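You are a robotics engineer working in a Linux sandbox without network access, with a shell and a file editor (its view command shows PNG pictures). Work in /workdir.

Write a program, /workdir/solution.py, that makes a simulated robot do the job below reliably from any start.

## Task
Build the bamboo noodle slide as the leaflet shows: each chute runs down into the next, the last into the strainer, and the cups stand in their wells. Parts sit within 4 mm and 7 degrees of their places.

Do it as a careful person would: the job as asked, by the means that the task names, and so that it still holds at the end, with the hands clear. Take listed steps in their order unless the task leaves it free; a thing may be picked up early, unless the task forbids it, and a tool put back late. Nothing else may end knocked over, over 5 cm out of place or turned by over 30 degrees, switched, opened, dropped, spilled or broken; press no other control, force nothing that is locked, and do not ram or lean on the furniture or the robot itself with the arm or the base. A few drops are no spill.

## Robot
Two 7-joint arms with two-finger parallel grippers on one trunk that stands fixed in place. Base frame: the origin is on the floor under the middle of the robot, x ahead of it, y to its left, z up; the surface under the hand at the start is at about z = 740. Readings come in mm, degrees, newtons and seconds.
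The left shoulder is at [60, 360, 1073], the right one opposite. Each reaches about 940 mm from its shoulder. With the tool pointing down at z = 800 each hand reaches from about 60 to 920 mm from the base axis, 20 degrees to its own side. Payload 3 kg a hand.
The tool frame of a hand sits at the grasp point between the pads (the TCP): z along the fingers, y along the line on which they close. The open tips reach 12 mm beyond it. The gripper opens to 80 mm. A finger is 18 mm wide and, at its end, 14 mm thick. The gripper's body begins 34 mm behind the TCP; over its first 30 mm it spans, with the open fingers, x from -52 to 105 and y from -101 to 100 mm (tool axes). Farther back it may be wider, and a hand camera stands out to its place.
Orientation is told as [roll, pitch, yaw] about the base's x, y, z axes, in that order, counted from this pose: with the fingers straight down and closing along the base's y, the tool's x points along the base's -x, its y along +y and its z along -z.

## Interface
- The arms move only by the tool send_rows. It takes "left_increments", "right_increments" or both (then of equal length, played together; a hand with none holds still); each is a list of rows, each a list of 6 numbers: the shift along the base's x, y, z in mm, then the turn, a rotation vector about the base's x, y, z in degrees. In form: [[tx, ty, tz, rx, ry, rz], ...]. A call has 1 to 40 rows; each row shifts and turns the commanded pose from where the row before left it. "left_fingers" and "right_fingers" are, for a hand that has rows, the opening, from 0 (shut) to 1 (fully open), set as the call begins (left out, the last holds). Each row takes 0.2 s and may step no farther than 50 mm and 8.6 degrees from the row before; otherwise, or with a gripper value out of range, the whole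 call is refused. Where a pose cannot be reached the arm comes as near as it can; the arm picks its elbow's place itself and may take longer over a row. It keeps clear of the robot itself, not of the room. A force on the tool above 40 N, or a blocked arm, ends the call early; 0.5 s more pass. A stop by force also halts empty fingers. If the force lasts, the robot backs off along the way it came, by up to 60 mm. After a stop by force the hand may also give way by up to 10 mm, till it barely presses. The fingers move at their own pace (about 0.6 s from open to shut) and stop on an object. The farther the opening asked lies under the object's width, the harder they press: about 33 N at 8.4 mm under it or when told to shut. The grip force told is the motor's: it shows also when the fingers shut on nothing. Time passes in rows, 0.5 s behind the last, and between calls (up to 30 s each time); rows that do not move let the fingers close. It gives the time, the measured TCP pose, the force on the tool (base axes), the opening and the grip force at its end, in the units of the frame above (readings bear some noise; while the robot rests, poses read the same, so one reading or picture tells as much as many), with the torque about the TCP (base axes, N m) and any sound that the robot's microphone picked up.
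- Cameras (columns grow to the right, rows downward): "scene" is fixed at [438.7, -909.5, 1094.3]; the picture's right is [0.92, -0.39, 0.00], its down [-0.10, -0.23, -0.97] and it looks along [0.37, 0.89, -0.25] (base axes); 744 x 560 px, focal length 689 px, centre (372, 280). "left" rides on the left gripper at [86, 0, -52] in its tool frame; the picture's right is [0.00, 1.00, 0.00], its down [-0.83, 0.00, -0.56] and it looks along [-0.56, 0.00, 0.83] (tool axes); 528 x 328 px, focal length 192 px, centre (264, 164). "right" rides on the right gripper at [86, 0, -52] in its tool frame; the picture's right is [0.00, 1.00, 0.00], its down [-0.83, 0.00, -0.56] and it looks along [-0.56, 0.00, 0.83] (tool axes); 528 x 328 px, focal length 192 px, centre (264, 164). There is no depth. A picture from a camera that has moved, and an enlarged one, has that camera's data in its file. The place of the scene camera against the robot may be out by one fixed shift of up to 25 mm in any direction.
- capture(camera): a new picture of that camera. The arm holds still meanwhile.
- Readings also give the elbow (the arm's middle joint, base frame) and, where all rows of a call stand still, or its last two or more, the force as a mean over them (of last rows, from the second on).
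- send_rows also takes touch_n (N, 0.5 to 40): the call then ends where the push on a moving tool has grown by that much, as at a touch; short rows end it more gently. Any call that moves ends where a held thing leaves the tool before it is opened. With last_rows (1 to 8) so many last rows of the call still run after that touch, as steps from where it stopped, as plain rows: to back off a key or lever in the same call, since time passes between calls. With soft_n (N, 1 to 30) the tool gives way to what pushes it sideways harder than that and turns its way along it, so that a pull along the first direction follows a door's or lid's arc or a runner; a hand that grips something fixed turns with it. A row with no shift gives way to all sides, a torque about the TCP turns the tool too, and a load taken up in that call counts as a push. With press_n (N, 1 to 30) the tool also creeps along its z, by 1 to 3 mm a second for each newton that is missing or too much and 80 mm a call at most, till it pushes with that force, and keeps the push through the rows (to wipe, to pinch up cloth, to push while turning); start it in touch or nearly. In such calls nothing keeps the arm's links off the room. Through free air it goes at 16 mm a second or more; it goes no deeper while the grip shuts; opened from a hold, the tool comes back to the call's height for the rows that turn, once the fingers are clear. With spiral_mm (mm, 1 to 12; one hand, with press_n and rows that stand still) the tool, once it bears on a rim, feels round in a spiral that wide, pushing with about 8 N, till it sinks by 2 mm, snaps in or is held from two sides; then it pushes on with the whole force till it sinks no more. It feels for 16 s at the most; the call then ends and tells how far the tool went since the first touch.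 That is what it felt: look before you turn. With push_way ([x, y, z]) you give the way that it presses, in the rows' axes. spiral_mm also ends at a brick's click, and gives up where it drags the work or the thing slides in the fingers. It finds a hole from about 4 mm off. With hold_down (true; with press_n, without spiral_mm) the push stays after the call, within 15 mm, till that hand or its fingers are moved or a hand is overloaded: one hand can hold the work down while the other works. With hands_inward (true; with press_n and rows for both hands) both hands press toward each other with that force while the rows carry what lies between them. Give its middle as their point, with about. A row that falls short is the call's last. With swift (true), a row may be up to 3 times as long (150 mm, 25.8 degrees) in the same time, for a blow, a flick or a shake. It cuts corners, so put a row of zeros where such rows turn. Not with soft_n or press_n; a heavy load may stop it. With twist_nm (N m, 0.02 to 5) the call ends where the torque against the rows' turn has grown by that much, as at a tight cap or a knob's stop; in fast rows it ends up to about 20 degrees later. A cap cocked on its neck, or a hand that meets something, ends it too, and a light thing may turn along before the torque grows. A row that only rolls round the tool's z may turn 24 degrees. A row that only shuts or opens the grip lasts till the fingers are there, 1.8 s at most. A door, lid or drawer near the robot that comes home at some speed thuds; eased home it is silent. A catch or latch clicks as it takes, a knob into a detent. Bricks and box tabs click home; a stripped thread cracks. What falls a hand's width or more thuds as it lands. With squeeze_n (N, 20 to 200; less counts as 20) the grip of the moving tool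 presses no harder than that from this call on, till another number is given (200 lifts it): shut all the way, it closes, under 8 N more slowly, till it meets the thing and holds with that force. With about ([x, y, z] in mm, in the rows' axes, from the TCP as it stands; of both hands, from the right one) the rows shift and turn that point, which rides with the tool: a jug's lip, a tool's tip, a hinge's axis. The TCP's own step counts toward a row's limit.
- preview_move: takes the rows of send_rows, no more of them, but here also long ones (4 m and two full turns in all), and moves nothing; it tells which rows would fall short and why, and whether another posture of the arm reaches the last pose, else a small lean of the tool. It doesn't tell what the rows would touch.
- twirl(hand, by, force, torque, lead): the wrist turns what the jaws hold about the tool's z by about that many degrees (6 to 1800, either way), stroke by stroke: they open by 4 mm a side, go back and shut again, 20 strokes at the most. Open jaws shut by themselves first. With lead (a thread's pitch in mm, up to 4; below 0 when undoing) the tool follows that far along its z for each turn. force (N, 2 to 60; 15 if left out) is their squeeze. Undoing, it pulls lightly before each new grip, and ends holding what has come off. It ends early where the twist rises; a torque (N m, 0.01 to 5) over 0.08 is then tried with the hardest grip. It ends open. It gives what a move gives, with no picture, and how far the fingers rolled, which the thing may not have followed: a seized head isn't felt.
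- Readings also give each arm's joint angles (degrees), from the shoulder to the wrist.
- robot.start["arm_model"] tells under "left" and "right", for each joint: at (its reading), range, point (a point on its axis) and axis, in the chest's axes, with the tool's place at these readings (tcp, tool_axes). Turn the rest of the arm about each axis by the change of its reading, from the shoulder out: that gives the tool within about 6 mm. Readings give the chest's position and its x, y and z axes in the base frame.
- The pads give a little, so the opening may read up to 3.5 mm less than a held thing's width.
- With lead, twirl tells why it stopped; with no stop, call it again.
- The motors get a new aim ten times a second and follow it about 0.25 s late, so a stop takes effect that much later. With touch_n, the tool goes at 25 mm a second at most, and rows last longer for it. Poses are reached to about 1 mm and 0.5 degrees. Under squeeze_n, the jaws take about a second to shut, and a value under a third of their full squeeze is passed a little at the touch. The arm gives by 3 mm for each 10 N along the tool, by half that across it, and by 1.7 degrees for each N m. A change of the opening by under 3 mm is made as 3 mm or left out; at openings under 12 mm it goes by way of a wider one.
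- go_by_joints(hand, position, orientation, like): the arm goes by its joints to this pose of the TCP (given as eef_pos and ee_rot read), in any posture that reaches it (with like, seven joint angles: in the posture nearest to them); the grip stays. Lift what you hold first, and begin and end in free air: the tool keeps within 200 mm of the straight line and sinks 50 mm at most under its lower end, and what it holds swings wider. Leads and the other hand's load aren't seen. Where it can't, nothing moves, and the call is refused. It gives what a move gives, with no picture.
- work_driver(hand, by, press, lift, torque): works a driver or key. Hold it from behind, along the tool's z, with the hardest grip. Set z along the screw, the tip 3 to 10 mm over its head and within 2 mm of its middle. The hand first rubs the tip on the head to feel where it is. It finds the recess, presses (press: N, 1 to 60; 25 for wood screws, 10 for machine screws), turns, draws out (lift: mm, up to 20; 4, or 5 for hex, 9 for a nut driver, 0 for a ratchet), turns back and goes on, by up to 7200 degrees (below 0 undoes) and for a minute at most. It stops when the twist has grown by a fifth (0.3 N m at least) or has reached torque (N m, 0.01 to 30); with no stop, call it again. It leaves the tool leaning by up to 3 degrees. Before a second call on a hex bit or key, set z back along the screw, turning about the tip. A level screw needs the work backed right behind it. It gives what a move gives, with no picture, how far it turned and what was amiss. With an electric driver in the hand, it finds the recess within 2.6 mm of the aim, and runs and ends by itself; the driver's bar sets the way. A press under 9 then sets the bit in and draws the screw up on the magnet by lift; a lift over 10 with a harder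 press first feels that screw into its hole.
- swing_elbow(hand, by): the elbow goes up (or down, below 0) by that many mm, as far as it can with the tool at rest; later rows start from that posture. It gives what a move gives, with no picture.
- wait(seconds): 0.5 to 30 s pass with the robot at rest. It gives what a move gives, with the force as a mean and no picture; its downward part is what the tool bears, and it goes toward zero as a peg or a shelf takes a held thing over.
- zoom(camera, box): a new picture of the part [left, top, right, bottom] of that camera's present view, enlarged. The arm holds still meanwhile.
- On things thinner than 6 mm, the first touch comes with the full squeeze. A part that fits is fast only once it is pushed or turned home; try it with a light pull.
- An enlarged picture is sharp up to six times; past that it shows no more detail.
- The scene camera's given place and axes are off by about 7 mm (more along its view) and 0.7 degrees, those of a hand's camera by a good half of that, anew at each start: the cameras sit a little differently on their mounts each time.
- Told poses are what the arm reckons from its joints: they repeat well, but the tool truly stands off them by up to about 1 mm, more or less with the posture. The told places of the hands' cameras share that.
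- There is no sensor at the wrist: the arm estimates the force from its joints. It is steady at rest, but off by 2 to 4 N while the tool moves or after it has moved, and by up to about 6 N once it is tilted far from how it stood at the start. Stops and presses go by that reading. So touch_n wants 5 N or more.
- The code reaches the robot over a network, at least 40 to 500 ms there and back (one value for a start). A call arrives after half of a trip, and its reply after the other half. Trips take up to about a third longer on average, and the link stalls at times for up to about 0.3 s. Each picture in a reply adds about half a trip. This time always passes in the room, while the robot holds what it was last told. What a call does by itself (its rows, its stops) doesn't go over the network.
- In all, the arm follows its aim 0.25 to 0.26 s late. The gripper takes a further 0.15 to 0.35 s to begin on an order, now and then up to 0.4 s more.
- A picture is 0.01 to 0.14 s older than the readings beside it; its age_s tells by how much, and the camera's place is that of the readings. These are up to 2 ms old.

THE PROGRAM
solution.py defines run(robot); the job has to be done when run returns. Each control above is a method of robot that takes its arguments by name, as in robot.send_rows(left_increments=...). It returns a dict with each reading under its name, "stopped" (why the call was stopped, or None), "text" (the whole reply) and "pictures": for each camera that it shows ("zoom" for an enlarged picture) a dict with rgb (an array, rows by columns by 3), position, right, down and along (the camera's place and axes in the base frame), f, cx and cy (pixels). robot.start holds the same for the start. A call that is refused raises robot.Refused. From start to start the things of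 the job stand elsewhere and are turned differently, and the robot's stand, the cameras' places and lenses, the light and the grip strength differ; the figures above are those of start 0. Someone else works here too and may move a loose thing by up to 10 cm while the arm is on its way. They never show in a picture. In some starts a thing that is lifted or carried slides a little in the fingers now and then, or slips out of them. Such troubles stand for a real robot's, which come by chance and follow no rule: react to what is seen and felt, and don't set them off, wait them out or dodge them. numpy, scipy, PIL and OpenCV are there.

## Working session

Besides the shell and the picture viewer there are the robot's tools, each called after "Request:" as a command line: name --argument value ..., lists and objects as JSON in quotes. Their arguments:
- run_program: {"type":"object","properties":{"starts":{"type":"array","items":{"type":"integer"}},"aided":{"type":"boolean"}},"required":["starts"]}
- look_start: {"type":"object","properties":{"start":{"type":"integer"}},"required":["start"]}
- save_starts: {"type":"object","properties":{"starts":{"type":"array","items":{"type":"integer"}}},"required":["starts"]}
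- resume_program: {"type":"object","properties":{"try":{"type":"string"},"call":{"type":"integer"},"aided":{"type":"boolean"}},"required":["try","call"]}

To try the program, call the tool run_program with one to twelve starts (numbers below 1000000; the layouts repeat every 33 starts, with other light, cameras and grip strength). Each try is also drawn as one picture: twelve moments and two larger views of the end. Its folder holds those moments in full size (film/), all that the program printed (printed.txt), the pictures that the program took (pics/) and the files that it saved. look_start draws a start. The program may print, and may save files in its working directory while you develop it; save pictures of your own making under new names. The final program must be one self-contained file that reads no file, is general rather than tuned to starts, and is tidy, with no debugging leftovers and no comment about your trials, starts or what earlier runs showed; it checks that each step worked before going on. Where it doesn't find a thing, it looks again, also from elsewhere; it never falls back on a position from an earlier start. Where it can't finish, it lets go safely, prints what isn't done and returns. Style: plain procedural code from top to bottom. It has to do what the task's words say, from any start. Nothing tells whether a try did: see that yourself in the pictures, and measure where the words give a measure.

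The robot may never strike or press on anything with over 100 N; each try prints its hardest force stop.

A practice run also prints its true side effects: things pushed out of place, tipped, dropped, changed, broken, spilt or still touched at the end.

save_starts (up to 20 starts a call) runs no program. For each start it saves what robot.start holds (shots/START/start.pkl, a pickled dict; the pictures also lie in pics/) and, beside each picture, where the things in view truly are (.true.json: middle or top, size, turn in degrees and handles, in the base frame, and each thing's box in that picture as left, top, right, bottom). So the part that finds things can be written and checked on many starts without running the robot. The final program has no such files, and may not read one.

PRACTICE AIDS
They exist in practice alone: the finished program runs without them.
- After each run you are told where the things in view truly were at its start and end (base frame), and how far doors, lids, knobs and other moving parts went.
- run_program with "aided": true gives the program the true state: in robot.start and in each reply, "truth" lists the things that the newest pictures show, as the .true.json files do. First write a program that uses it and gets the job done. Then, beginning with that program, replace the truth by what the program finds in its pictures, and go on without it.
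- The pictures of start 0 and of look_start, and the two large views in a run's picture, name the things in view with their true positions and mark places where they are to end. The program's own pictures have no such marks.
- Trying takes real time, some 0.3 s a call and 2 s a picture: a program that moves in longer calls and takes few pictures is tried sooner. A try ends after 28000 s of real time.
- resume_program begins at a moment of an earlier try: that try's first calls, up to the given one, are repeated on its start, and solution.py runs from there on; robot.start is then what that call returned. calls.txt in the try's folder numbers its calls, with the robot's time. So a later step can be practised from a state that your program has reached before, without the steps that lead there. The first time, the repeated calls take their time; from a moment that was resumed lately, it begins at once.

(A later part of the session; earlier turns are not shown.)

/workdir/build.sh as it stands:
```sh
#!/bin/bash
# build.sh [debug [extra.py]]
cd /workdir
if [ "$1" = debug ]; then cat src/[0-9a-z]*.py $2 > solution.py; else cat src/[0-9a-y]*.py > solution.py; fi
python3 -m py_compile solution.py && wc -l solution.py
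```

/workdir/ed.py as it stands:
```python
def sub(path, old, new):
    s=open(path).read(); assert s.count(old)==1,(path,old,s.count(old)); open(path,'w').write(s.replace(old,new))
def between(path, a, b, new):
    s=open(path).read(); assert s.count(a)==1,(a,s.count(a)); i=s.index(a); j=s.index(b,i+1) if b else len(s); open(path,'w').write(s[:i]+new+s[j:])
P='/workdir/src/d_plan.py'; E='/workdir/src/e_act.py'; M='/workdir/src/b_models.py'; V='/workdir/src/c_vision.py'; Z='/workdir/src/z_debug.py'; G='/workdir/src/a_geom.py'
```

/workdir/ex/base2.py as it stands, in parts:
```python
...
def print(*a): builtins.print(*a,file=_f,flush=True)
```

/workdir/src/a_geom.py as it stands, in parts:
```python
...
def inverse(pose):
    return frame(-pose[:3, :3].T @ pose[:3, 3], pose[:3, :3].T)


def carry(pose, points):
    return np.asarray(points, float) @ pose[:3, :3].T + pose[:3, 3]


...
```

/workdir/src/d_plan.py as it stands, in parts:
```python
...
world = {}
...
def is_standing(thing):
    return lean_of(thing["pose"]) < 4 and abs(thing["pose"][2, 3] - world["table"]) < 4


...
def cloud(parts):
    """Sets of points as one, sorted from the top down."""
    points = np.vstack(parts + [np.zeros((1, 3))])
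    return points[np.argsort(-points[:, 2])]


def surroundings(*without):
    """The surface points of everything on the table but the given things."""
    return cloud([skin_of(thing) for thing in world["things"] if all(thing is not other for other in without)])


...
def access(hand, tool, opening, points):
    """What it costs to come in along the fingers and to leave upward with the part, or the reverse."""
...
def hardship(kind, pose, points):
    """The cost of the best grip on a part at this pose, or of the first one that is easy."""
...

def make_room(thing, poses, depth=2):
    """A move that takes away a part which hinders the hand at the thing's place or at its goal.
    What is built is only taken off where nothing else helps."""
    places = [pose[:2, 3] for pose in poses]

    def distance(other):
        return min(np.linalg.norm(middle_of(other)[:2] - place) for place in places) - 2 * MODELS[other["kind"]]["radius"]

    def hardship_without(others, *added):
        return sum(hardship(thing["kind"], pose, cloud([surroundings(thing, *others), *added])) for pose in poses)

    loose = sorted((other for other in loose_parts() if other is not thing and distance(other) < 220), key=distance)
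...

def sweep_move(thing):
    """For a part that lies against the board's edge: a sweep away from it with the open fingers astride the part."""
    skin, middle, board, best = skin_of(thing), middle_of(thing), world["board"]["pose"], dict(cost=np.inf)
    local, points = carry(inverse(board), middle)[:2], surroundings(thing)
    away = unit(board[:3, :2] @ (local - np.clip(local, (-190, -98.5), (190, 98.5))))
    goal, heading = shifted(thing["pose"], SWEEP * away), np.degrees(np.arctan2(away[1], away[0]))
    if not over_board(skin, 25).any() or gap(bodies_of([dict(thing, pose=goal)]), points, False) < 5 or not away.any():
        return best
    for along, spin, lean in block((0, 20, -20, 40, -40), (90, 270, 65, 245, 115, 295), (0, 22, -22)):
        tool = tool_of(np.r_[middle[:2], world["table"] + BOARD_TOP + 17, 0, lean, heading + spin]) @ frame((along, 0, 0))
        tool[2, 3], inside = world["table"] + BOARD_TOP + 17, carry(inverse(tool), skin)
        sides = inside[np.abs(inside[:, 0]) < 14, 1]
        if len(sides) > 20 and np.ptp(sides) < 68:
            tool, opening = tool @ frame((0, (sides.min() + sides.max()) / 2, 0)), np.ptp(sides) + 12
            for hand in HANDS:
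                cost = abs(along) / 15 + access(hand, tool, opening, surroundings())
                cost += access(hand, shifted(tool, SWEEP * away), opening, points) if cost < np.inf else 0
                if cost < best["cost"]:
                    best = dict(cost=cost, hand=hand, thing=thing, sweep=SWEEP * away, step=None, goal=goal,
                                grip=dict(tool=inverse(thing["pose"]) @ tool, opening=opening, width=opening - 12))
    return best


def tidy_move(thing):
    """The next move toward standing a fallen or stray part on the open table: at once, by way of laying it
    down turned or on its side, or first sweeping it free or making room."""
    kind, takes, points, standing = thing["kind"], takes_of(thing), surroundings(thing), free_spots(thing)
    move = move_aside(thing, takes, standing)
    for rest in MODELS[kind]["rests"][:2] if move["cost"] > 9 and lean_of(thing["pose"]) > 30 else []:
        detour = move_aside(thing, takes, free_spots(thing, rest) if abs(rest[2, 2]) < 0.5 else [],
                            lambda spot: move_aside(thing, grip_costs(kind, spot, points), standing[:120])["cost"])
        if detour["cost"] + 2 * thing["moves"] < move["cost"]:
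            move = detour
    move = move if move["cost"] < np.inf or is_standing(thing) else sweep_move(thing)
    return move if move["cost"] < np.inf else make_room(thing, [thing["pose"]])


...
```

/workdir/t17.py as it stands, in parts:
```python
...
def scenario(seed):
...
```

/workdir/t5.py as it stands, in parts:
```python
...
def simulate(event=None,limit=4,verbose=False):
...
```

```bash
cd /workdir; for s in 1 4 13 14 16 8; do echo "== $s"; python3 story.py 014_start$s; done; cut -c1-330 /tmp/s1.txt
```

```text
== 1
48 l tub; 107 l strainer; 142 l cup 1; 172 l cup 2; 199 l cup 3; 226 l post 1 w33 c1 (719,251,740)>(620,-35,740); 269 r post 1; 303 l post 2 w33 c0 (759,311,740)>(640,-35,740) SLIP take! search ex; 354 l post 2 w33 c0 (757,309,739)>(640,-35,740); 402 r post 2; 460 l post 3; 490 l post 4 SLIP take! search ex; 543 l post 4 w33 c12 (839,366,757~)>(640,46,757~); 586 l post 4 w33 c5 (636,46,757~)>(640,-35,740); 631 l post 4; 660 l post 5; 694 r chute 1; 722 r chute 2; 749 r chute 3; 783 r chute 4; 821 l spout; 854 inspect;   861  END real 1308 cpu 107
== 4
48 l tub; 107 l strainer; 146 r cup 1; 181 l cup 2; 209 l cup 3; 236 l post 1; 266 l post 2 w33 c0 (842,315,740)>(600,-35,739); 309 r post 2; 345 l post 3; 375 l post 4; 406 l post 5; 442 r chute 1; 468 r chute 2; 496 r chute 3; 529 r chute w4 c4 (837,-318,739)>(640,-315,739); 556 r chute 4 SLIP take! search ex; 599 r chute w33 c13 (642,-291,757~)>(638,-255,756~); 651 r chute w4 c7 (638,-254,756~)>(600,35,739); 696 l chute 4; 727 l spout; 760 inspect;   765  END real 1170 cpu 94
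== 13
51 l tub; 109 l strainer; 144 l cup 1; 172 l cup 2; 204 l cup 3; 231 l post 1 w33 c3 (743,219,740)>(600,0,739); 276 r post 1; 313 l post 2 w33 c2 (769,314,740)>(600,-35,739); 352 r post 2; 393 l post 3; 422 l post 4; 462 l post 5; 496 r chute 1; 523 r chute 2; 552 r chute 3 SLIP search ex; 605 r chute w33 c13 (738,-322,757~)>(641,-255,756~); 653 r chute w4 c7 (641,-255,756~)>(600,35,739) search ex; 724 r chute 3; 766 r chute w43 c4 (868,-326,740)>(640,-280,739); 797 r chute 4; 844 l spout; 879 inspect;   884  END real 1316 cpu 107
== 14
52 l tub; 111 l strainer; 145 l cup 1; 173 l cup 2; 205 l cup 3; 231 l post 1 w33 c1 (721,284,740)>(640,-35,740); 274 r post 1; 312 l post 5 w33 c0 (865,280,740)>(640,-35,740); 345 l post 2 w33 c0 (795,307,740)>(640,70,740); 386 r post 2; 426 l post 3 w33 c1 (782,213,740)>(620,35,740); 459 r post 3; 503 l post 4; 534 l post 5; 571 r chute 1; 598 r chute 2; 628 r chute 3; 659 r chute w43 c5 (845,-344,739)>(620,0,740); 707 l chute 4; 739 l spout; 775 inspect;   782  END real 1169 cpu 81
== 16
49 l tub approach!; 85 l tub; 115 l strainer; 147 l cup 1; 178 l cup 2; 206 l cup 3; 231 l post 1 w33 c2 (716,250,740)>(600,0,740); 272 r post 1; 306 l post 5 w33 c1 (858,252,740)>(600,-35,740); 334 l post 2 w33 c1 (808,318,740)>(620,70,740); 373 r post 2; 411 l post 3; 442 l post 4; 474 l post 5; 514 r chute 1; 540 r chute 2; 568 r chute 3; 599 r chute w43 c5 (840,-312,740)>(600,35,740); 651 l chute 4; 680 l spout; 714 inspect;   724  END real 1056 cpu 79
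== 8
51 l tub; 108 l strainer SLIP search ex; 158 l strainer; 194 l cup 1; 224 l cup 2; 252 l cup 3; 280 l post 2 w33 c1 (749,290,740)>(640,70,740); 311 l post 1 w33 c2 (739,232,740)>(640,-35,740); 351 r post 1; 380 r post 2; 417 l post 3 w33 c1 (831,247,740)>(640,-35,740); 454 r post 3; 491 l post 4 SLIP search ex; 548 l post 4; 588 l post 5; 626 r chute 1; 653 r chute 2; 682 r chute 3; 716 r chute w43 c4 (839,-317,740)>(600,0,740); 766 l chute 4; 797 l spout; 832 inspect;   839  END real 1189 cpu 94
8 L14 post 3 edge (670,-162) y-90 l89 19s [chute>600,0] r 6.5 w4 l7; FAIL ['post 3', 'chute 3']; worst 4s
9 L8 spout table (874,281) y-52 l89 92s [spout~>621,-70~] l 6.3 w51 l112; [spout~>640,-35] r 4.0 w51 l43
10 L15 spout table (632,82) y48 l89 4s [spout~>620,0] l 3.9 w51 l34
11 L2 cup 2 board (720,168) y63 l180 103s [cup~>600,373~] l 10.7 w47 l138; [cup~>620,70] l 1.7 w51 l34
12 L12 post 2 edge (650,45) y-85 l89 23s post 3 l 5.6 w33 l51; FAIL ['post 2', 'chute 2']; worst 3s
13 L17 spout edge (874,217) y165 l89 63s [spout~>624,-9~] l 17.4 w33 l89; [spout~>600,-35] l 3.6 w51 l43
14 L3 chute 4 board (687,-147) y-70 l82 22s [spout>600,35] l 0.1 w51 l0; [chute~!>620,175] r 1.6 w4 l19; [chute~!>640,-280] r 0.4 w43 l12; [chute~!>640,315] l 1.8 w43 l10; [chute~>600,-105] l 7.7 w4 l24
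15 L18 chute 3 edge (871,-101) y-89 l82 10s [chute>640,-280] r 4.6 w4 l27; FAIL ['chute 4']; worst 3s
16 L10 chute 2 board (691,-169) y-144 l82 13s [chute>600,35] r 3.4 w43 l10; [chute~!>620,210] l 3.8 w43 l16; [chute~>640,-280] r 7.2 w4 l30
17 L14 chute 4 table (959,395) y13 l82 3s FAIL ['chute 4']; worst 2s
18 L17 post 4 edge (814,210) y-11 l89 17s SWEEP [post 4~>724,264~] l 6.3 w57 l89; [post 5>640,-35] l 0.2 w33 l12; [post 4~>640,81~] l 15.8 w33 l112; [post 4~>640,35] l 6.5 w33 l43
19 L11 post 5 edge (790,204) y6 l89 12s SWEEP [post 5~>674,225~] l 3.8 w46 l89; [post 5~>600,25~] l 15.5 w33 l112; [post 5~>620,-35] l 6.6 w33 l43
20 L17 post 2 board (810,3) y105 l89 34s [cup~!>620,-35] l 5.1 w51 l12; [strainer~!>620,70] l 1.9 w15 l12; [tub~!>620,210] l 2.1 w4 l5; [post 2~>600,299~] l 18.2 w33 l65; [post 2~>620,210] l 6.5 w33 l43; [post 2>640,-210] r 0.1 w33 l12
21 L6 chute 4 board (859,96) y-144 l172 3s FAIL ['chute 4']; worst 2s
22 L15 post 4 table (955,414) y-58 l89 9s FAIL ['post 4', 'chute 4']; worst 1s
23 L0 chute 3 board (743,-113) y153 l82 8s [chute>640,-280] r 3.8 w4 l29; FAIL ['chute 4']; worst 3s
24 L7 post 3 board (846,-37) y143 l89 70s [chute>620,35] r 5.2 w43 l16; [post 5>640,-70] l 3.8 w33 l33; [post 5>640,-70] l 2.8 w33 l0; [post 5>640,-70] l 2.8 w33 l0; [post 5>640,-70] l 2.8 w33 l0; [chute>620,210] r 7.0 w4 l13; [chute>600,35] l 4.0 w43 l10; [chute>600,35] l 3.9 w43 l10; [chute>600,35] l 3.9 w43 l10; [chute>640,-4
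25 L10 cup 3 table (716,-418) y69 l82 7s [cup~>616,-51~] r 5.2 w47 l65; [cup~>620,-35] r 2.0 w51 l34
26 L17 chute 1 table (849,376) y-163 l82 14s [chute>620,0] r 6.6 w4 l13; FAIL ['chute 4']; worst 3s
27 L0 chute 3 table (699,492) y104 l172 8s [chute>640,-280] r 3.8 w4 l29; FAIL ['chute 4']; worst 3s
28 L13 spout edge (746,198) y-172 l89 19s SWEEP [spout~>710,228~] l 8.7 w24 l89; FAIL ['spout']; worst 18s
29 L18 cup 1 board (688,71) y-85 l82 10s [cup~>600,151~] l 4.7 w47 l65; [cup~>600,140] l 1.9 w51 l34
30 L2 post 1 board (747,-133) y-51 l89 55s [post 1~>640,140] r 12.5 w33 l51
31 L10 spout table (756,243) y35 l89 57s [spout~>625,-10~] l 6.8 w51 l89; [spout~>620,-35] l 4.3 w51 l43
32 L17 cup 3 board (825,54) y-102 l82 29s [post 5>640,-35] l 0.9 w33 l12; [post 2>640,70] l 0.9 w33 l0; [post 3>600,35] l 0.7 w33 l12; [chute>620,0] r 6.9 w4 l13; FAIL ['cup 3']; worst 3s
33 L17 post 5 board (751,-166) y-117 l89 10s [chute>620,0] r 3.0 w43 l0; [post 5~>600,395~] r 10.7 w33 l89; [post 5~>640,140] l 5.7 w33 l43
34 L1 strainer edge (929,-82) y84 l0 29s [post 2>640,-35] l 0.2 w33 l0; post 3 l 4.0 w33 l51; chute 3 r 6.1 w4 l24; FAIL ['strainer']; worst 3s
35 L2 post 3 board (858,-159) y-56 l89 35s [chute~!>600,35] r 2.1 w43 l0; [chute~!>640,-245] r 2.0 w43 l12; [chute~!>640,-245] r 2.0 w43 l12; [chute>640,-245] r 4.3 w43 l0; FAIL ['post 3', 'chute 3']; worst 5s
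36 L7 cup 3 board (809,28) y95 l82 27s [cup~!>620,-35] l 0.1 w51 l0; [strainer~!>620,245] l 0.1 w15 l12; [tub~!>640,385] l 0.2 w4 l5; [cup~>616,18~] l 12.5 w47 l65; [cup~>620,70] r 1.8 w51 l34
37 L3 chute 3 board (677,-178) y32 l172 6s chute 3 r 6.5 w43 l12; FAIL ['chute 4']; worst 2s
38 L4 chute 1 table (819,493) y13 l82 7s [chute~>640,245] l 7.3 w4 l34
39 L19 chute 1 board (686,-151) y139 l172 10s FAIL ['chute 4']; worst 2s
40 L11 chute 3 board (749,-172) y-120 l82 28s [chute~!>620,0] r 1.4 w43 l0; [chute~!>620,175] r 1.5 w4 l23; [post 2~!>640,-315] r 0.1 w33 l12; [chute~>641,-430~] r 14.0 w33 l89; [chute~>640,-420] r 6.7 w4 l34
41 L13 spout edge (625,25) y-95 l89 49s SWEEP [spout~>588,-10~] r 5.8 w30 l89; FAIL ['spout']; worst 38s
42 L1 chute 4 board (817,8) y120 l82 3s FAIL ['chute 4']; worst 2s
43 L10 chute 3 table (942,454) y99 l82 9s [chute>620,0] r 6.0 w4 l13; FAIL ['chute 4']; worst 2s
44 L13 cup 2 table (942,-16) y158 l180 41s [post 1>600,0] l 1.0 w33 l12; [post 2>600,-35] l 2.5 w33 l12; [chute>640,-280] r 4.9 w43 l10; FAIL ['cup 3']; worst 4s
45 L18 chute 2 board (735,-112) y-122 l82 30s [chute~!>600,35] l 1.5 w43 l10; [post 3~!>600,175] r 0.1 w33 l12; [post 2~!>640,-280] r 0.0 w33 l0; [chute~>641,-395~] r 14.0 w33 l89; [chute~>620,-420] r 6.9 w4 l34
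46 L10 spout table (814,495) y52 l89 61s [spout~>625,-10~] l 6.0 w51 l89; [spout~>620,-35] l 4.3 w51 l43
47 L1 chute 3 edge (919,89) y-103 l82 9s [chute>640,0] r 6.2 w4 l13; FAIL ['chute 4']; worst 3s
48 L2 post 4 board (846,-149) y61 l89 7s [post 4~>573,143~] r 13.2 w33 l89; [post 4~>620,-35] l 6.8 w33 l43
49 L0 post 4 board (700,-193) y-33 l89 6s [post 4~>600,116~] r 16.0 w33 l89; [post 4~>600,-35] l 6.6 w33 l43
50 L15 chute 4 edge (759,-243) y-174 l172 3s FAIL ['chute 4']; worst 2s
51 L7 spout table (660,350) y99 l89 73s [spout~>624,-60~] l 5.6 w51 l89; [spout~>600,-35] r 3.9 w51 l43
52 L19 chute 2 board (737,-159) y176 l82 78s [chute~>600,105] r 14.8 w4 l44 M[26, 26, 0]; [chute~>600,105] r 17.8 w4 l44 M[26, 26, 0]; [chute~>600,105] r 20.8 w4 l44 M[26, 26, 0]; [chute~>600,105] r 23.8 w4 l44 M[26, 26, 0]; [chute~>600,105] r 26.8 w4 l44 M[26, 26, 0]; [chute~>600,105] r 29.8 w4 l44 M[26, 26, 0]; [chute~>600,105
53 L15 strainer edge (906,-108) y-99 l0 3s strainer r 7.5 w15 l34
54 L6 post 1 board (813,-3) y-40 l89 114s [cup~!>600,-35] l 0.2 w51 l0; [strainer~!>640,245] l 0.2 w15 l12; [tub~!>640,385] l 0.2 w4 l5; [tub~!>640,385] l 0.2 w4 l5; [strainer~!>640,245] l 0.2 w15 l12; [cup~!>600,-35] l 0.2 w51 l0; [post 2>640,-35] l 0.1 w33 l0; [post 4~!>600,-35] l 0.8 w33 l23; [post 4~!>600,-35] l 0.8 w33 l23;
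55 L19 chute 4 edge (730,-212) y4 l82 14s [chute~>601,-263~] r 13.4 w33 l89; [chute~>600,0] r 7.4 w4 l34
56 L7 chute 3 table (809,283) y-33 l172 8s [chute>620,0] r 6.0 w4 l13; FAIL ['chute 4']; worst 2s
57 L1 chute 3 board (724,-167) y-45 l172 9s [chute>640,0] r 6.2 w4 l13; FAIL ['chute 4']; worst 3s
58 L10 post 3 edge (705,206) y-10 l89 16s [post 3~>690,295~] l 13.0 w33 l89; [post 3~>620,-35] l 7.1 w33 l43
59 L15 chute 2 edge (679,121) y73 l82 23s [chute~>644,103~] l 15.7 w33 l89; [chute~>600,0] r 9.1 w4 l34; chute 3 r 6.3 w4 l24
60 L3 post 3 table (786,528) y-3 l89 17s [post 3~>712,245~] l 12.6 w33 l89; [post 3~>620,35] r 6.8 w33 l43
61 L8 post 4 edge (908,-192) y76 l89 8s FAIL ['post 4', 'chute 4']; worst 1s
```

```bash
cd /workdir && pkill -f t17.py; grep -h -B3 "left the tool" runs/01[0-4]*/out.txt | cut -c1-210 | grep -v "felt\|^--" | head -70; sed -n '55,100p' /tmp/s1.txt | cut -c1-250
```

```text
  350        #218 no touch None [784.3, 379.2, 899.4] F [-0.3, -2.0, -0.6] o 44.4
  354     closed 33.6 21.3 [-0.1, -2.1, -0.2]
  355        #221 STOP stopped in row 4 (left hand): the held thing left the tool; the commanded pose is now the measured one [786.6, 354.1, 975.0] F [-1.1, -1.0, -1.3] o 0.0
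  223        #149 no touch None [718.5, 250.6, 770.2] F [-0.1, -0.8, 0.6] o 45.2
  226     closed 33.1 27.6 [-0.5, -0.5, 0.8]
  228        #152 STOP stopped in row 12 (left hand): the held thing left the tool; the commanded pose is now the measured one [626.7, 61.4, 862.3] F [0.6, 1.1, -0.7] o 0.0
  484        #285 no touch None [866.1, 290.2, 942.7] F [-1.2, -0.2, 1.7] o 44.5
  488     closed 33.5 26.5 [-1.2, 0.1, 1.9]
  488       #287 STOP stopped in row 5 (left hand): the held thing left the tool; the commanded pose is now the measured one [866.2, 290.6, 975.4] F [0.4, 0.0, 0.7] o 14.4
  489        #288 STOP stopped in row 4 (left hand): the held thing left the tool; the commanded pose is now the measured one [866.2, 290.5, 1017.7] F [-1.1, 0.0, 1.3] o 0.0
  584        #348 no touch None [615.6, -346.7, 776.8] F [-1.5, -1.4, -0.8] o 56.1
  589     closed 42.0 45.0 [-2.1, -1.2, -0.7]
  590        #351 STOP stopped in row 7 (right hand): the held thing left the tool; the commanded pose is now the measured one [614.9, -347.0, 979.5] F [-1.4, -1.3, -3.8] o 0.0
  333        #207 no touch None [598.8, -36.0, 812.2] F [0.2, 0.8, -0.2] o 45.1
  337     closed 33.3 30.8 [-0.4, 1.4, -0.7]
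  337       #209 STOP stopped in row 5 (right hand): the held thing left the tool; the commanded pose is now the measured one [599.2, -35.5, 845.0] F [-1.1, 1.7, 0.4] o 14.3
  694        #437 no touch None [612.8, -149.3, 794.2] F [-2.4, -0.1, 1.6] o 63.5
  698     closed 51.5 33.2 [-2.4, -0.2, 1.7]
  699        #440 STOP stopped in row 5 (left hand): the held thing left the tool; the commanded pose is now the measured one [612.7, -149.1, 955.8] F [0.9, -0.3, 1.3] o 0.0
  312       #190 no touch None [759.5, 311.3, 813.0] F [-0.1, -1.2, 2.6] o 44.9
  315    closed 33.1 27.0 [0.0, -1.4, 2.4]
  315      #192 STOP stopped in row 6 (left hand): the held thing left the tool; the commanded pose is now the measured one [759.0, 311.0, 846.3] F [-0.4, -1.7, 0.6] o 14.0
  506       #321 no touch None [850.7, 367.9, 899.2] F [-1.5, 0.4, -0.5] o 44.9
  509    closed 33.5 27.0 [-1.5, 0.4, -0.7]
  509      #323 STOP stopped in row 5 (left hand): the held thing left the tool; the commanded pose is now the measured one [852.4, 366.0, 931.7] F [0.0, 0.8, -0.1] o 0.0
  561       #351 no touch None [767.5, -344.2, 777.3] F [-1.3, -0.2, 1.0] o 55.7
  565    closed 41.7 31.1 [-1.6, -0.2, 2.9]
  567       #354 STOP stopped in row 4 (right hand): the held thing left the tool; the commanded pose is now the measured one [773.3, -316.4, 859.4] F [-2.3, 0.5, -1.2] o 31.9
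  568       #369 no touch None [640.6, -338.8, 783.1] F [-0.4, -0.3, -1.7] o 16.0
  572    closed 3.2 21.7 [-0.7, -1.1, -2.0]
  572      #371 STOP stopped in row 5 (right hand): the held thing left the tool; the commanded pose is now the measured one [640.3, -337.6, 814.4] F [1.1, -0.2, -2.6] o 0.0
  120       #62 no touch None [693.1, 406.8, 784.5] F [0.5, 0.0, 1.2] o 27.6
  123    closed 14.3 44.3 [0.7, 0.2, 1.5]
  125       #65 STOP stopped in row 5 (left hand): the held thing left the tool; the commanded pose is now the measured one [641.4, 340.2, 825.6] F [-0.2, -0.2, 0.9] o 0.0
  504       #300 no touch None [794.0, 365.8, 899.1] F [0.4, 0.5, 0.5] o 45.1
  508    closed 32.9 43.2 [0.4, 0.1, 0.7]
  510       #303 STOP stopped in row 28 (left hand): the held thing left the tool; the commanded pose is now the measured one [719.4, 355.2, 951.9] F [1.8, 0.2, 0.3] o 0.0
62 L8 chute 2 edge (885,208) y167 l172 12s SWEEP [chute~>884,242~] l 7.8 w54 l164; [chute>600,0] r 4.2 w43 l0; FAIL ['chute 4']; worst 2s
63 L9 chute 2 edge (615,98) y-76 l172 10s SWEEP [chute~>582,92~] l 8.2 w51 l172; [chute>640,-280] r 3.6 w43 l10; FAIL ['chute 4']; worst 2s
```

```bash
cd /workdir && python3 - <<'EOF'
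from ed import *
sub(P,'''def make_room(thing, poses, depth=2):
    """A move that takes away a part which hinders the hand at the thing's place or at its goal.
    What is built is only taken off where nothing else helps."""''','''def make_room(thing, poses, depth=2, to_sweep=False):
    """A move that takes away a part which hinders the hand at the thing's place or at its goal.
    What is built is only taken off where nothing else helps."""''')
sub(P,'''        return sum(hardship(thing["kind"], pose, cloud([surroundings(thing, *others), *added])) for pose in poses)
''','''        points = cloud([surroundings(thing, *others), *added])
        return sweep_move(thing, points)["cost"] if to_sweep else sum(hardship(thing["kind"], pose, points) for pose in poses)
''')
sub(P,'def sweep_move(thing):','def sweep_move(thing, points):')
sub(P,'''    local, points = carry(inverse(board), middle)[:2], surroundings(thing)
''','''    local, everything = carry(inverse(board), middle)[:2], cloud([points, skin])
''')
sub(P,'access(hand, tool, opening, surroundings())','access(hand, tool, opening, everything)')
sub(P,'''    move = move if move["cost"] < np.inf or is_standing(thing) else sweep_move(thing)
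    return move if move["cost"] < np.inf else make_room(thing, [thing["pose"]])
''','''    move = move if move["cost"] < np.inf else sweep_move(thing, points)
    for to_sweep in (False, True):
        move = move if move["cost"] < np.inf else make_room(thing, [thing["pose"]], 2, to_sweep)
    return move
''')
EOF
cat > /tmp/x.py <<'EOF'
from t17 import *
for seed in map(int,sys.argv[1:]):
    tag,th=scenario(seed); t0=time.time()
    class Done(Exception): pass
    log=[]
    def ev(out):
        log[:]=out
        if th['step']: raise Done
    try: n,out=simulate(ev)
    except Done: out=log
    print(seed,tag,'down',(inverse(th['pose'])[:3,2]*-1).round(2),'%ds'%(time.time()-t0),'; '.join(out)[:600],flush=True)
EOF
(./py /tmp/x.py 8 12 28 > /tmp/a.txt 2>&1 & ./py /tmp/x.py 41 61 15 34 > /tmp/b.txt 2>&1; wait); cat /tmp/a.txt /tmp/b.txt
```

```text
8 L14 post 3 edge (670,-162) y-90 l89 down [-0. -0. -1.] 14s [spout>620,105] l 0.4 w51 l0; SWEEP [post 3~>637,-91~] r 4.4 w46 l89; [chute>640,245] r 1.4 w43 l23; [post 3~>640,-35] r 7.3 w33 l51
12 L12 post 2 edge (650,45) y-85 l89 down [-0. -0. -1.] 33s [cup~!>600,-210] l 1.5 w51 l12; SWEEP [post 2~>612,96~] l 3.9 w43 l89; [post 2~>620,194~] l 13.2 w33 l89; [post 2~>620,-35] l 6.8 w33 l43
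28 L13 spout edge (746,198) y-172 l89 down [-1. -0. -0.] 23s SWEEP [spout~>710,228~] l 8.7 w24 l89; FAIL ['spout']; worst 20s
41 L13 spout edge (625,25) y-95 l89 down [-1. -0. -0.] 44s SWEEP [spout~>588,-10~] r 5.8 w30 l89; FAIL ['spout']; worst 41s
61 L8 post 4 edge (908,-192) y76 l89 down [ 1. -0. -0.] 12s FAIL ['post 4', 'chute 4']; worst 2s
15 L18 chute 3 edge (871,-101) y-89 l82 down [-0.01  0.99 -0.12] 11s [chute>640,-280] r 4.6 w4 l27; FAIL ['chute 4']; worst 3s
34 L1 strainer edge (929,-82) y84 l0 down [-0. -0. -1.] 38s [post 2>640,-35] l 0.2 w33 l0; post 3 l 4.0 w33 l51; chute 3 r 6.1 w4 l24; FAIL ['strainer']; worst 4s
```

```bash
cd /workdir && cat > ex/sab.py <<'EOF'

# ---- test fixture: lets go of a part at a random point of its way
_send = send; _dice = []
_ODDS = dict(tub=.15, strainer=.15, cup=.2, chute=.25, spout=.5)
def send(hand, poses, **options):
    held = [t for t in world['things'] if 'hold' in t]
    if not _dice: _dice.append(np.random.default_rng(int(abs(world['robot'].start['left_eef_pos'][0] * 10)) + 2))
    if held and not options and not held[0].get('dropped'):
        th = held[0]
        if th.get('armed') != th['moves']:
            th['armed'] = th['moves']
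            th['fuse'] = 2 + int(_dice[0].exponential(9)) if _dice[0].random() < _ODDS.get(th['kind'], .2) else 10 ** 6
        k = th['fuse']
        if k < len(poses):
            th['dropped'] = True
            if k and not _send(hand, poses[:k]): return False
            _send(hand, poses[k:k + 3], **{hand + '_fingers': min(1, (world['width'] + 8) / 80)})
            at = poses[min(k + 1, len(poses) - 1)] @ th['hold']
            log('NOTE let go of', th['kind'], 'at', np.round(at[:3, 3] - (0, 0, 740)), 'row', k, 'of', len(poses))
            _send(hand, [world['aims'][hand]], **{hand + '_fingers': 0}); world['doubt'] = True
            return False
        th['fuse'] -= len(poses)
    return _send(hand, poses, **options)
EOF
./build.sh debug ex/sab.py
```

```text
2012 solution.py
```

Request:
run_program --starts '[35,36,38,39,40,42,43,44]' --aided true

```text
start 35: the program ran to its end; ended at 1437 s after 776 calls; force stops 0; side effects: none; picture: runs/015_start35/film.png
truly, at the start (base frame, mm): noodle slide board middle [781.0, -2.0, 759.0], turned -91.0 degrees; shortest bamboo post middle [747.0, 231.0, 769.0], turned -104.0 degrees; short bamboo post middle [753.0, 295.0, 790.0], turned -93.0 degrees; medium bamboo post middle [846.0, 242.0, 812.0], turned -76.0 degrees; tall bamboo post middle [723.0, 383.0, 833.0], turned -53.0 degrees; tallest bamboo post middle [901.0, 242.0, 855.0], turned -82.0 degrees; bamboo chute middle [586.0, -356.0, 765.0], turned -83.0 degrees; bamboo chute middle [672.0, -304.0, 765.0], turned 85.0 degrees; bamboo chute middle [740.0, -311.0, 765.0], turned -91.0 degrees; bamboo chute middle [944.0, -206.0, 765.0], turned 91.0 degrees; bamboo water spout middle [592.0, -135.0, 773.0], turned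 -97.0 degrees; wooden tub middle [635.0, 266.0, 762.0], turned -95.0 degrees; red strainer middle [608.0, 417.0, 765.0], turned -89.0 degrees; dipping cup middle [587.0, 158.0, 764.0], turned -109.0 degrees; dipping cup middle [609.0, 39.0, 764.0], turned -94.0 degrees; dipping cup middle [592.0, -37.0, 764.0], turned -81.0 degrees
truly, at the end (base frame, mm): noodle slide board middle [781.0, -2.0, 759.0], turned -91.0 degrees; shortest bamboo post middle [724.0, -101.0, 791.0], turned -91.0 degrees; short bamboo post middle [795.0, -147.0, 812.0], turned 179.0 degrees; medium bamboo post middle [844.0, -70.0, 834.0], turned -91.0 degrees; tall bamboo post middle [846.0, 50.0, 855.0], turned -91.0 degrees; tallest bamboo post middle [847.0, 150.0, 877.0], turned -91.0 degrees; bamboo chute middle [844.0, -69.0, 915.0], turned -91.0 degrees; bamboo chute middle [724.0, -102.0, 829.0], turned 89.0 degrees; bamboo chute middle [796.0, -147.0, 872.0], turned 179.0 degrees; bamboo chute middle [866.0, -225.0, 757.0], turned 30.0 degrees; bamboo water spout middle [847.0, 136.0, 1009.0], turned -91.0 degrees; wooden tub middle [740.0, -5.0, 776.0], turned -98.0 degrees; red strainer middle [739.0, -6.0, 791.0], turned -90.0 degrees; dipping cup middle [783.0, 115.0, 778.0], turned -110.0 degrees; dipping cup middle [722.0, 83.0, 778.0], turned -95.0 degrees; dipping cup middle [723.0, 151.0, 778.0], turned -97.0 degrees
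Not done: chute 4

start 36: the program ran to its end; ended at 855 s after 494 calls; force stops 0; side effects: none; picture: runs/015_start36/film.png
truly, at the start (base frame, mm): noodle slide board middle [764.0, -8.0, 759.0], turned -96.0 degrees; shortest bamboo post middle [720.0, 238.0, 769.0], turned -102.0 degrees; short bamboo post middle [739.0, 309.0, 790.0], turned -124.0 degrees; medium bamboo post middle [835.0, 267.0, 812.0], turned -96.0 degrees; tall bamboo post middle [740.0, 376.0, 833.0], turned -104.0 degrees; tallest bamboo post middle [855.0, 338.0, 855.0], turned -49.0 degrees; bamboo chute middle [601.0, -290.0, 765.0], turned -94.0 degrees; bamboo chute middle [684.0, -335.0, 765.0], turned 84.0 degrees; bamboo chute middle [762.0, -305.0, 765.0], turned -99.0 degrees; bamboo chute middle [845.0, -337.0, 765.0], turned 89.0 degrees; bamboo water spout middle [592.0, -137.0, 773.0], turned -101.0 degrees; wooden tub middle [622.0, 260.0, 762.0], turned -90.0 degrees; red strainer middle [626.0, 401.0, 765.0], turned -64.0 degrees; dipping cup middle [598.0, 154.0, 764.0], turned -79.0 degrees; dipping cup middle [590.0, 45.0, 764.0], turned -102.0 degrees; dipping cup middle [588.0, -34.0, 764.0], turned -84.0 degrees
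truly, at the end (base frame, mm): noodle slide board middle [764.0, -8.0, 759.0], turned -96.0 degrees; shortest bamboo post middle [697.0, -100.0, 791.0], turned -96.0 degrees; short bamboo post middle [763.0, -153.0, 812.0], turned 174.0 degrees; medium bamboo post middle [820.0, -81.0, 834.0], turned 174.0 degrees; tall bamboo post middle [833.0, 38.0, 855.0], turned -97.0 degrees; tallest bamboo post middle [844.0, 137.0, 877.0], turned -97.0 degrees; bamboo chute middle [765.0, -153.0, 872.0], turned 174.0 degrees; bamboo chute middle [834.0, 39.0, 958.0], turned -97.0 degrees; bamboo chute middle [820.0, -80.0, 915.0], turned -97.0 degrees; bamboo chute middle [697.0, -101.0, 829.0], turned 84.0 degrees; bamboo water spout middle [843.0, 123.0, 1009.0], turned -96.0 degrees; wooden tub middle [722.0, -7.0, 776.0], turned -94.0 degrees; red strainer middle [722.0, -7.0, 791.0], turned -71.0 degrees; dipping cup middle [713.0, 81.0, 778.0], turned -82.0 degrees; dipping cup middle [721.0, 151.0, 778.0], turned -124.0 degrees; dipping cup middle [777.0, 110.0, 778.0], turned -89.0 degrees
The noodle slide is built.

start 38: the program ran to its end; ended at 1257 s after 731 calls; force stops 0; side effects: none; picture: runs/015_start38/film.png
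truly, at the start (base frame, mm): noodle slide board middle [798.0, -5.0, 759.0], turned -94.0 degrees; shortest bamboo post middle [731.0, 225.0, 769.0], turned -97.0 degrees; short bamboo post middle [784.0, 315.0, 790.0], turned -121.0 degrees; medium bamboo post middle [788.0, 246.0, 812.0], turned -93.0 degrees; tall bamboo post middle [844.0, 414.0, 833.0], turned -119.0 degrees; tallest bamboo post middle [878.0, 249.0, 855.0], turned -100.0 degrees; bamboo chute middle [594.0, -322.0, 765.0], turned -74.0 degrees; bamboo chute middle [686.0, -308.0, 765.0], turned 91.0 degrees; bamboo chute middle [760.0, -308.0, 765.0], turned -93.0 degrees; bamboo chute middle [828.0, -289.0, 765.0], turned 85.0 degrees; bamboo water spout middle [632.0, -132.0, 773.0], turned -90.0 degrees; wooden tub middle [633.0, 261.0, 762.0], turned -91.0 degrees; red strainer middle [692.0, 393.0, 765.0], turned -86.0 degrees; dipping cup middle [620.0, 152.0, 764.0], turned -97.0 degrees; dipping cup middle [604.0, 56.0, 764.0], turned -94.0 degrees; dipping cup middle [632.0, -35.0, 764.0], turned -87.0 degrees
truly, at the end (base frame, mm): noodle slide board middle [798.0, -5.0, 759.0], turned -94.0 degrees; shortest bamboo post middle [736.0, -100.0, 791.0], turned -94.0 degrees; short bamboo post middle [805.0, -150.0, 812.0], turned -94.0 degrees; medium bamboo post middle [858.0, -76.0, 834.0], turned -94.0 degrees; tall bamboo post middle [865.0, 43.0, 855.0], turned 174.0 degrees; tallest bamboo post middle [872.0, 143.0, 877.0], turned -94.0 degrees; bamboo chute middle [736.0, -101.0, 829.0], turned 86.0 degrees; bamboo chute middle [806.0, -150.0, 872.0], turned 176.0 degrees; bamboo chute middle [789.0, -299.0, 769.0], turned -84.0 degrees; bamboo chute middle [830.0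, -289.0, 765.0], turned 81.0 degrees; bamboo water spout middle [871.0, 129.0, 1009.0], turned -94.0 degrees; wooden tub middle [756.0, -7.0, 776.0], turned -94.0 degrees; red strainer middle [756.0, -7.0, 791.0], turned -89.0 degrees; dipping cup middle [743.0, 81.0, 778.0], turned -100.0 degrees; dipping cup middle [805.0, 112.0, 778.0], turned -97.0 degrees; dipping cup middle [748.0, 151.0, 778.0], turned -111.0 degrees
Not done: chute 3, chute 4

start 39: the program ran to its end; ended at 1220 s after 610 calls; force stops 0; side effects: none; picture: runs/015_start39/film.png
truly, at the start (base frame, mm): noodle slide board middle [784.0, -21.0, 759.0], turned -87.0 degrees; shortest bamboo post middle [730.0, 274.0, 769.0], turned -77.0 degrees; short bamboo post middle [740.0, 330.0, 790.0], turned -87.0 degrees; medium bamboo post middle [804.0, 219.0, 812.0], turned -104.0 degrees; tall bamboo post middle [857.0, 403.0, 833.0], turned -58.0 degrees; tallest bamboo post middle [847.0, 291.0, 855.0], turned -109.0 degrees; bamboo chute middle [601.0, -355.0, 765.0], turned -82.0 degrees; bamboo chute middle [677.0, -324.0, 765.0], turned 94.0 degrees; bamboo chute middle [752.0, -342.0, 765.0], turned -85.0 degrees; bamboo chute middle [863.0, -307.0, 765.0], turned 83.0 degrees; bamboo water spout middle [601.0, -152.0, 773.0], turned -87.0 degrees; wooden tub middle [621.0, 271.0, 762.0], turned -86.0 degrees; red strainer middle [661.0, 446.0, 765.0], turned -89.0 degrees; dipping cup middle [603.0, 166.0, 764.0], turned -86.0 degrees; dipping cup middle [597.0, 48.0, 764.0], turned -82.0 degrees; dipping cup middle [615.0, -53.0, 764.0], turned -81.0 degrees
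truly, at the end (base frame, mm): noodle slide board middle [784.0, -21.0, 759.0], turned -87.0 degrees; shortest bamboo post middle [734.0, -123.0, 791.0], turned 3.0 degrees; short bamboo post middle [808.0, -164.0, 812.0], turned -86.0 degrees; medium bamboo post middle [851.0, -85.0, 834.0], turned -177.0 degrees; tall bamboo post middle [845.0, 36.0, 855.0], turned 3.0 degrees; tallest bamboo post middle [840.0, 135.0, 877.0], turned -87.0 degrees; bamboo chute middle [852.0, -83.0, 915.0], turned -87.0 degrees; bamboo chute middle [734.0, -124.0, 829.0], turned 93.0 degrees; bamboo chute middle [809.0, -164.0, 872.0], turned -177.0 degrees; bamboo chute middle [845.0, 37.0, 958.0], turned -87.0 degrees; bamboo water spout middle [652.0, -79.0, 776.0], turned -70.0 degrees; wooden tub middle [742.0, -27.0, 776.0], turned -82.0 degrees; red strainer middle [743.0, -27.0, 791.0], turned -86.0 degrees; dipping cup middle [778.0, 97.0, 778.0], turned -83.0 degrees; dipping cup middle [720.0, 59.0, 778.0], turned -79.0 degrees; dipping cup middle [717.0, 128.0, 778.0], turned -32.0 degrees
Not done: spout

start 40: the program ran to its end; ended at 1444 s after 773 calls; force stops 0; side effects: none; picture: runs/015_start40/film.png
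truly, at the start (base frame, mm): noodle slide board middle [778.0, -7.0, 759.0], turned -88.0 degrees; shortest bamboo post middle [765.0, 232.0, 769.0], turned -117.0 degrees; short bamboo post middle [724.0, 318.0, 790.0], turned -126.0 degrees; medium bamboo post middle [851.0, 264.0, 812.0], turned -77.0 degrees; tall bamboo post middle [803.0, 386.0, 833.0], turned -61.0 degrees; tallest bamboo post middle [921.0, 258.0, 855.0], turned -100.0 degrees; bamboo chute middle [610.0, -295.0, 765.0], turned -94.0 degrees; bamboo chute middle [684.0, -327.0, 765.0], turned 91.0 degrees; bamboo chute middle [750.0, -315.0, 765.0], turned -90.0 degrees; bamboo chute middle [858.0, -323.0, 765.0], turned 74.0 degrees; bamboo water spout middle [617.0, -146.0, 773.0], turned -108.0 degrees; wooden tub middle [610.0, 261.0, 762.0], turned -100.0 degrees; red strainer middle [656.0, 443.0, 765.0], turned -106.0 degrees; dipping cup middle [607.0, 131.0, 764.0], turned -101.0 degrees; dipping cup middle [597.0, 39.0, 764.0], turned -114.0 degrees; dipping cup middle [586.0, -50.0, 764.0], turned -92.0 degrees
truly, at the end (base frame, mm): noodle slide board middle [778.0, -7.0, 759.0], turned -88.0 degrees; shortest bamboo post middle [726.0, -108.0, 791.0], turned -88.0 degrees; short bamboo post middle [800.0, -150.0, 812.0], turned -88.0 degrees; medium bamboo post middle [845.0, -71.0, 834.0], turned -179.0 degrees; tall bamboo post middle [840.0, 48.0, 855.0], turned -87.0 degrees; tallest bamboo post middle [835.0, 148.0, 877.0], turned -88.0 degrees; bamboo chute middle [801.0, -150.0, 872.0], turned -178.0 degrees; bamboo chute middle [845.0, -70.0, 915.0], turned -88.0 degrees; bamboo chute middle [839.0, 50.0, 958.0], turned -87.0 degrees; bamboo chute middle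 [727.0, -109.0, 829.0], turned 92.0 degrees; bamboo water spout middle [836.0, 134.0, 1009.0], turned -88.0 degrees; wooden tub middle [737.0, -14.0, 776.0], turned -97.0 degrees; red strainer middle [735.0, -13.0, 791.0], turned -103.0 degrees; dipping cup middle [773.0, 110.0, 778.0], turned -79.0 degrees; dipping cup middle [712.0, 143.0, 778.0], turned -148.0 degrees; dipping cup middle [715.0, 74.0, 778.0], turned -89.0 degrees
The noodle slide is built.

start 42: the program ran to its end; ended at 1579 s after 716 calls; force stops 0; side effects: none; picture: runs/015_start42/film.png
truly, at the start (base frame, mm): noodle slide board middle [756.0, -10.0, 759.0], turned -86.0 degrees; shortest bamboo post middle [709.0, 241.0, 769.0], turned -114.0 degrees; short bamboo post middle [757.0, 305.0, 790.0], turned -67.0 degrees; medium bamboo post middle [879.0, 236.0, 812.0], turned -71.0 degrees; tall bamboo post middle [824.0, 335.0, 833.0], turned -102.0 degrees; tallest bamboo post middle [892.0, 338.0, 855.0], turned -62.0 degrees; bamboo chute middle [586.0, -287.0, 765.0], turned -97.0 degrees; bamboo chute middle [676.0, -310.0, 765.0], turned 94.0 degrees; bamboo chute middle [765.0, -298.0, 765.0], turned -96.0 degrees; bamboo chute middle [837.0, -333.0, 765.0], turned 86.0 degrees; bamboo water spout middle [587.0, -133.0, 773.0], turned -93.0 degrees; wooden tub middle [607.0, 255.0, 762.0], turned -91.0 degrees; red strainer middle [614.0, 416.0, 765.0], turned -109.0 degrees; dipping cup middle [584.0, 133.0, 764.0], turned -106.0 degrees; dipping cup middle [597.0, 50.0, 764.0], turned -98.0 degrees; dipping cup middle [600.0, -37.0, 764.0], turned -90.0 degrees
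truly, at the end (base frame, mm): noodle slide board middle [756.0, -10.0, 759.0], turned -86.0 degrees; shortest bamboo post middle [706.0, -113.0, 791.0], turned -177.0 degrees; short bamboo post middle [781.0, -153.0, 812.0], turned -176.0 degrees; medium bamboo post middle [824.0, -73.0, 834.0], turned -176.0 degrees; tall bamboo post middle [817.0, 46.0, 855.0], turned -87.0 degrees; tallest bamboo post middle [810.0, 146.0, 877.0], turned -87.0 degrees; bamboo chute middle [782.0, -153.0, 872.0], turned -176.0 degrees; bamboo chute middle [707.0, -114.0, 829.0], turned 93.0 degrees; bamboo chute middle [824.0, -72.0, 915.0], turned -87.0 degrees; bamboo chute middle [817.0, 48.0, 958.0], turned -86.0 degrees; bamboo water spout middle [811.0, 132.0, 1009.0], turned -86.0 degrees; wooden tub middle [714.0, -17.0, 776.0], turned -87.0 degrees; red strainer middle [715.0, -17.0, 791.0], turned -106.0 degrees; dipping cup middle [691.0, 69.0, 778.0], turned -103.0 degrees; dipping cup middle [686.0, 139.0, 778.0], turned -125.0 degrees; dipping cup middle [749.0, 107.0, 778.0], turned -87.0 degrees
The noodle slide is built.

start 43: the program ran to its end; ended at 1605 s after 809 calls; force stops 0; side effects: none; picture: runs/015_start43/film.png
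truly, at the start (base frame, mm): noodle slide board middle [774.0, -10.0, 759.0], turned -89.0 degrees; shortest bamboo post middle [759.0, 245.0, 769.0], turned -127.0 degrees; short bamboo post middle [821.0, 227.0, 790.0], turned -64.0 degrees; medium bamboo post middle [914.0, 175.0, 812.0], turned -115.0 degrees; tall bamboo post middle [806.0, 375.0, 833.0], turned -121.0 degrees; tallest bamboo post middle [884.0, 284.0, 855.0], turned -97.0 degrees; bamboo chute middle [615.0, -343.0, 765.0], turned -89.0 degrees; bamboo chute middle [688.0, -294.0, 765.0], turned 86.0 degrees; bamboo chute middle [772.0, -304.0, 765.0], turned -93.0 degrees; bamboo chute middle [860.0, -293.0, 765.0], turned 76.0 degrees; bamboo water spout middle [602.0, -162.0, 773.0], turned -93.0 degrees; wooden tub middle [633.0, 263.0, 762.0], turned -93.0 degrees; red strainer middle [678.0, 424.0, 765.0], turned -86.0 degrees; dipping cup middle [616.0, 165.0, 764.0], turned -85.0 degrees; dipping cup middle [599.0, 39.0, 764.0], turned -70.0 degrees; dipping cup middle [619.0, -56.0, 764.0], turned -80.0 degrees
truly, at the end (base frame, mm): noodle slide board middle [774.0, -10.0, 759.0], turned -89.0 degrees; shortest bamboo post middle [720.0, -110.0, 791.0], turned -89.0 degrees; short bamboo post middle [792.0, -153.0, 812.0], turned -89.0 degrees; medium bamboo post middle [839.0, -76.0, 834.0], turned -179.0 degrees; tall bamboo post middle [837.0, 45.0, 855.0], turned -179.0 degrees; tallest bamboo post middle [835.0, 144.0, 877.0], turned -89.0 degrees; bamboo chute middle [837.0, 46.0, 958.0], turned -89.0 degrees; bamboo chute middle [720.0, -111.0, 829.0], turned 91.0 degrees; bamboo chute middle [794.0, -153.0, 872.0], turned -179.0 degrees; bamboo chute middle [839.0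, -75.0, 915.0], turned -89.0 degrees; bamboo water spout middle [835.0, 130.0, 1009.0], turned -89.0 degrees; wooden tub middle [732.0, -15.0, 776.0], turned -91.0 degrees; red strainer middle [732.0, -15.0, 791.0], turned -86.0 degrees; dipping cup middle [712.0, 72.0, 778.0], turned -85.0 degrees; dipping cup middle [712.0, 141.0, 778.0], turned -112.0 degrees; dipping cup middle [772.0, 108.0, 778.0], turned -79.0 degrees
The noodle slide is built.

start 44: the program ran to its end; ended at 947 s after 558 calls; force stops 0; side effects: none; picture: runs/015_start44/film.png
truly, at the start (base frame, mm): noodle slide board middle [781.0, -11.0, 759.0], turned -87.0 degrees; shortest bamboo post middle [731.0, 236.0, 769.0], turned -93.0 degrees; short bamboo post middle [872.0, 247.0, 790.0], turned -100.0 degrees; medium bamboo post middle [782.0, 251.0, 812.0], turned -94.0 degrees; tall bamboo post middle [709.0, 289.0, 833.0], turned -80.0 degrees; tallest bamboo post middle [933.0, 291.0, 855.0], turned -80.0 degrees; bamboo chute middle [605.0, -311.0, 765.0], turned -82.0 degrees; bamboo chute middle [692.0, -308.0, 765.0], turned 93.0 degrees; bamboo chute middle [768.0, -328.0, 765.0], turned -90.0 degrees; bamboo chute middle [851.0, -332.0, 765.0], turned 105.0 degrees; bamboo water spout middle [605.0, -170.0, 773.0], turned -94.0 degrees; wooden tub middle [602.0, 258.0, 762.0], turned -92.0 degrees; red strainer middle [680.0, 414.0, 765.0], turned -127.0 degrees; dipping cup middle [612.0, 159.0, 764.0], turned -94.0 degrees; dipping cup middle [582.0, 31.0, 764.0], turned -88.0 degrees; dipping cup middle [605.0, -41.0, 764.0], turned -93.0 degrees
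truly, at the end (base frame, mm): noodle slide board middle [781.0, -11.0, 759.0], turned -87.0 degrees; shortest bamboo post middle [729.0, -113.0, 791.0], turned -88.0 degrees; short bamboo post middle [803.0, -154.0, 812.0], turned -87.0 degrees; medium bamboo post middle [847.0, -75.0, 834.0], turned -177.0 degrees; tall bamboo post middle [841.0, 45.0, 855.0], turned -177.0 degrees; tallest bamboo post middle [837.0, 145.0, 877.0], turned -87.0 degrees; bamboo chute middle [804.0, -154.0, 872.0], turned -177.0 degrees; bamboo chute middle [729.0, -114.0, 829.0], turned 92.0 degrees; bamboo chute middle [848.0, -73.0, 915.0], turned -87.0 degrees; bamboo chute middle [841.0, 46.0, 958.0], turned -87.0 degrees; bamboo water spout middle [837.0, 131.0, 1009.0], turned -87.0 degrees; wooden tub middle [739.0, -17.0, 776.0], turned -90.0 degrees; red strainer middle [739.0, -17.0, 791.0], turned -124.0 degrees; dipping cup middle [713.0, 138.0, 778.0], turned -91.0 degrees; dipping cup middle [716.0, 69.0, 778.0], turned -86.0 degrees; dipping cup middle [776.0, 106.0, 778.0], turned -89.0 degrees
The noodle slide is built.
```

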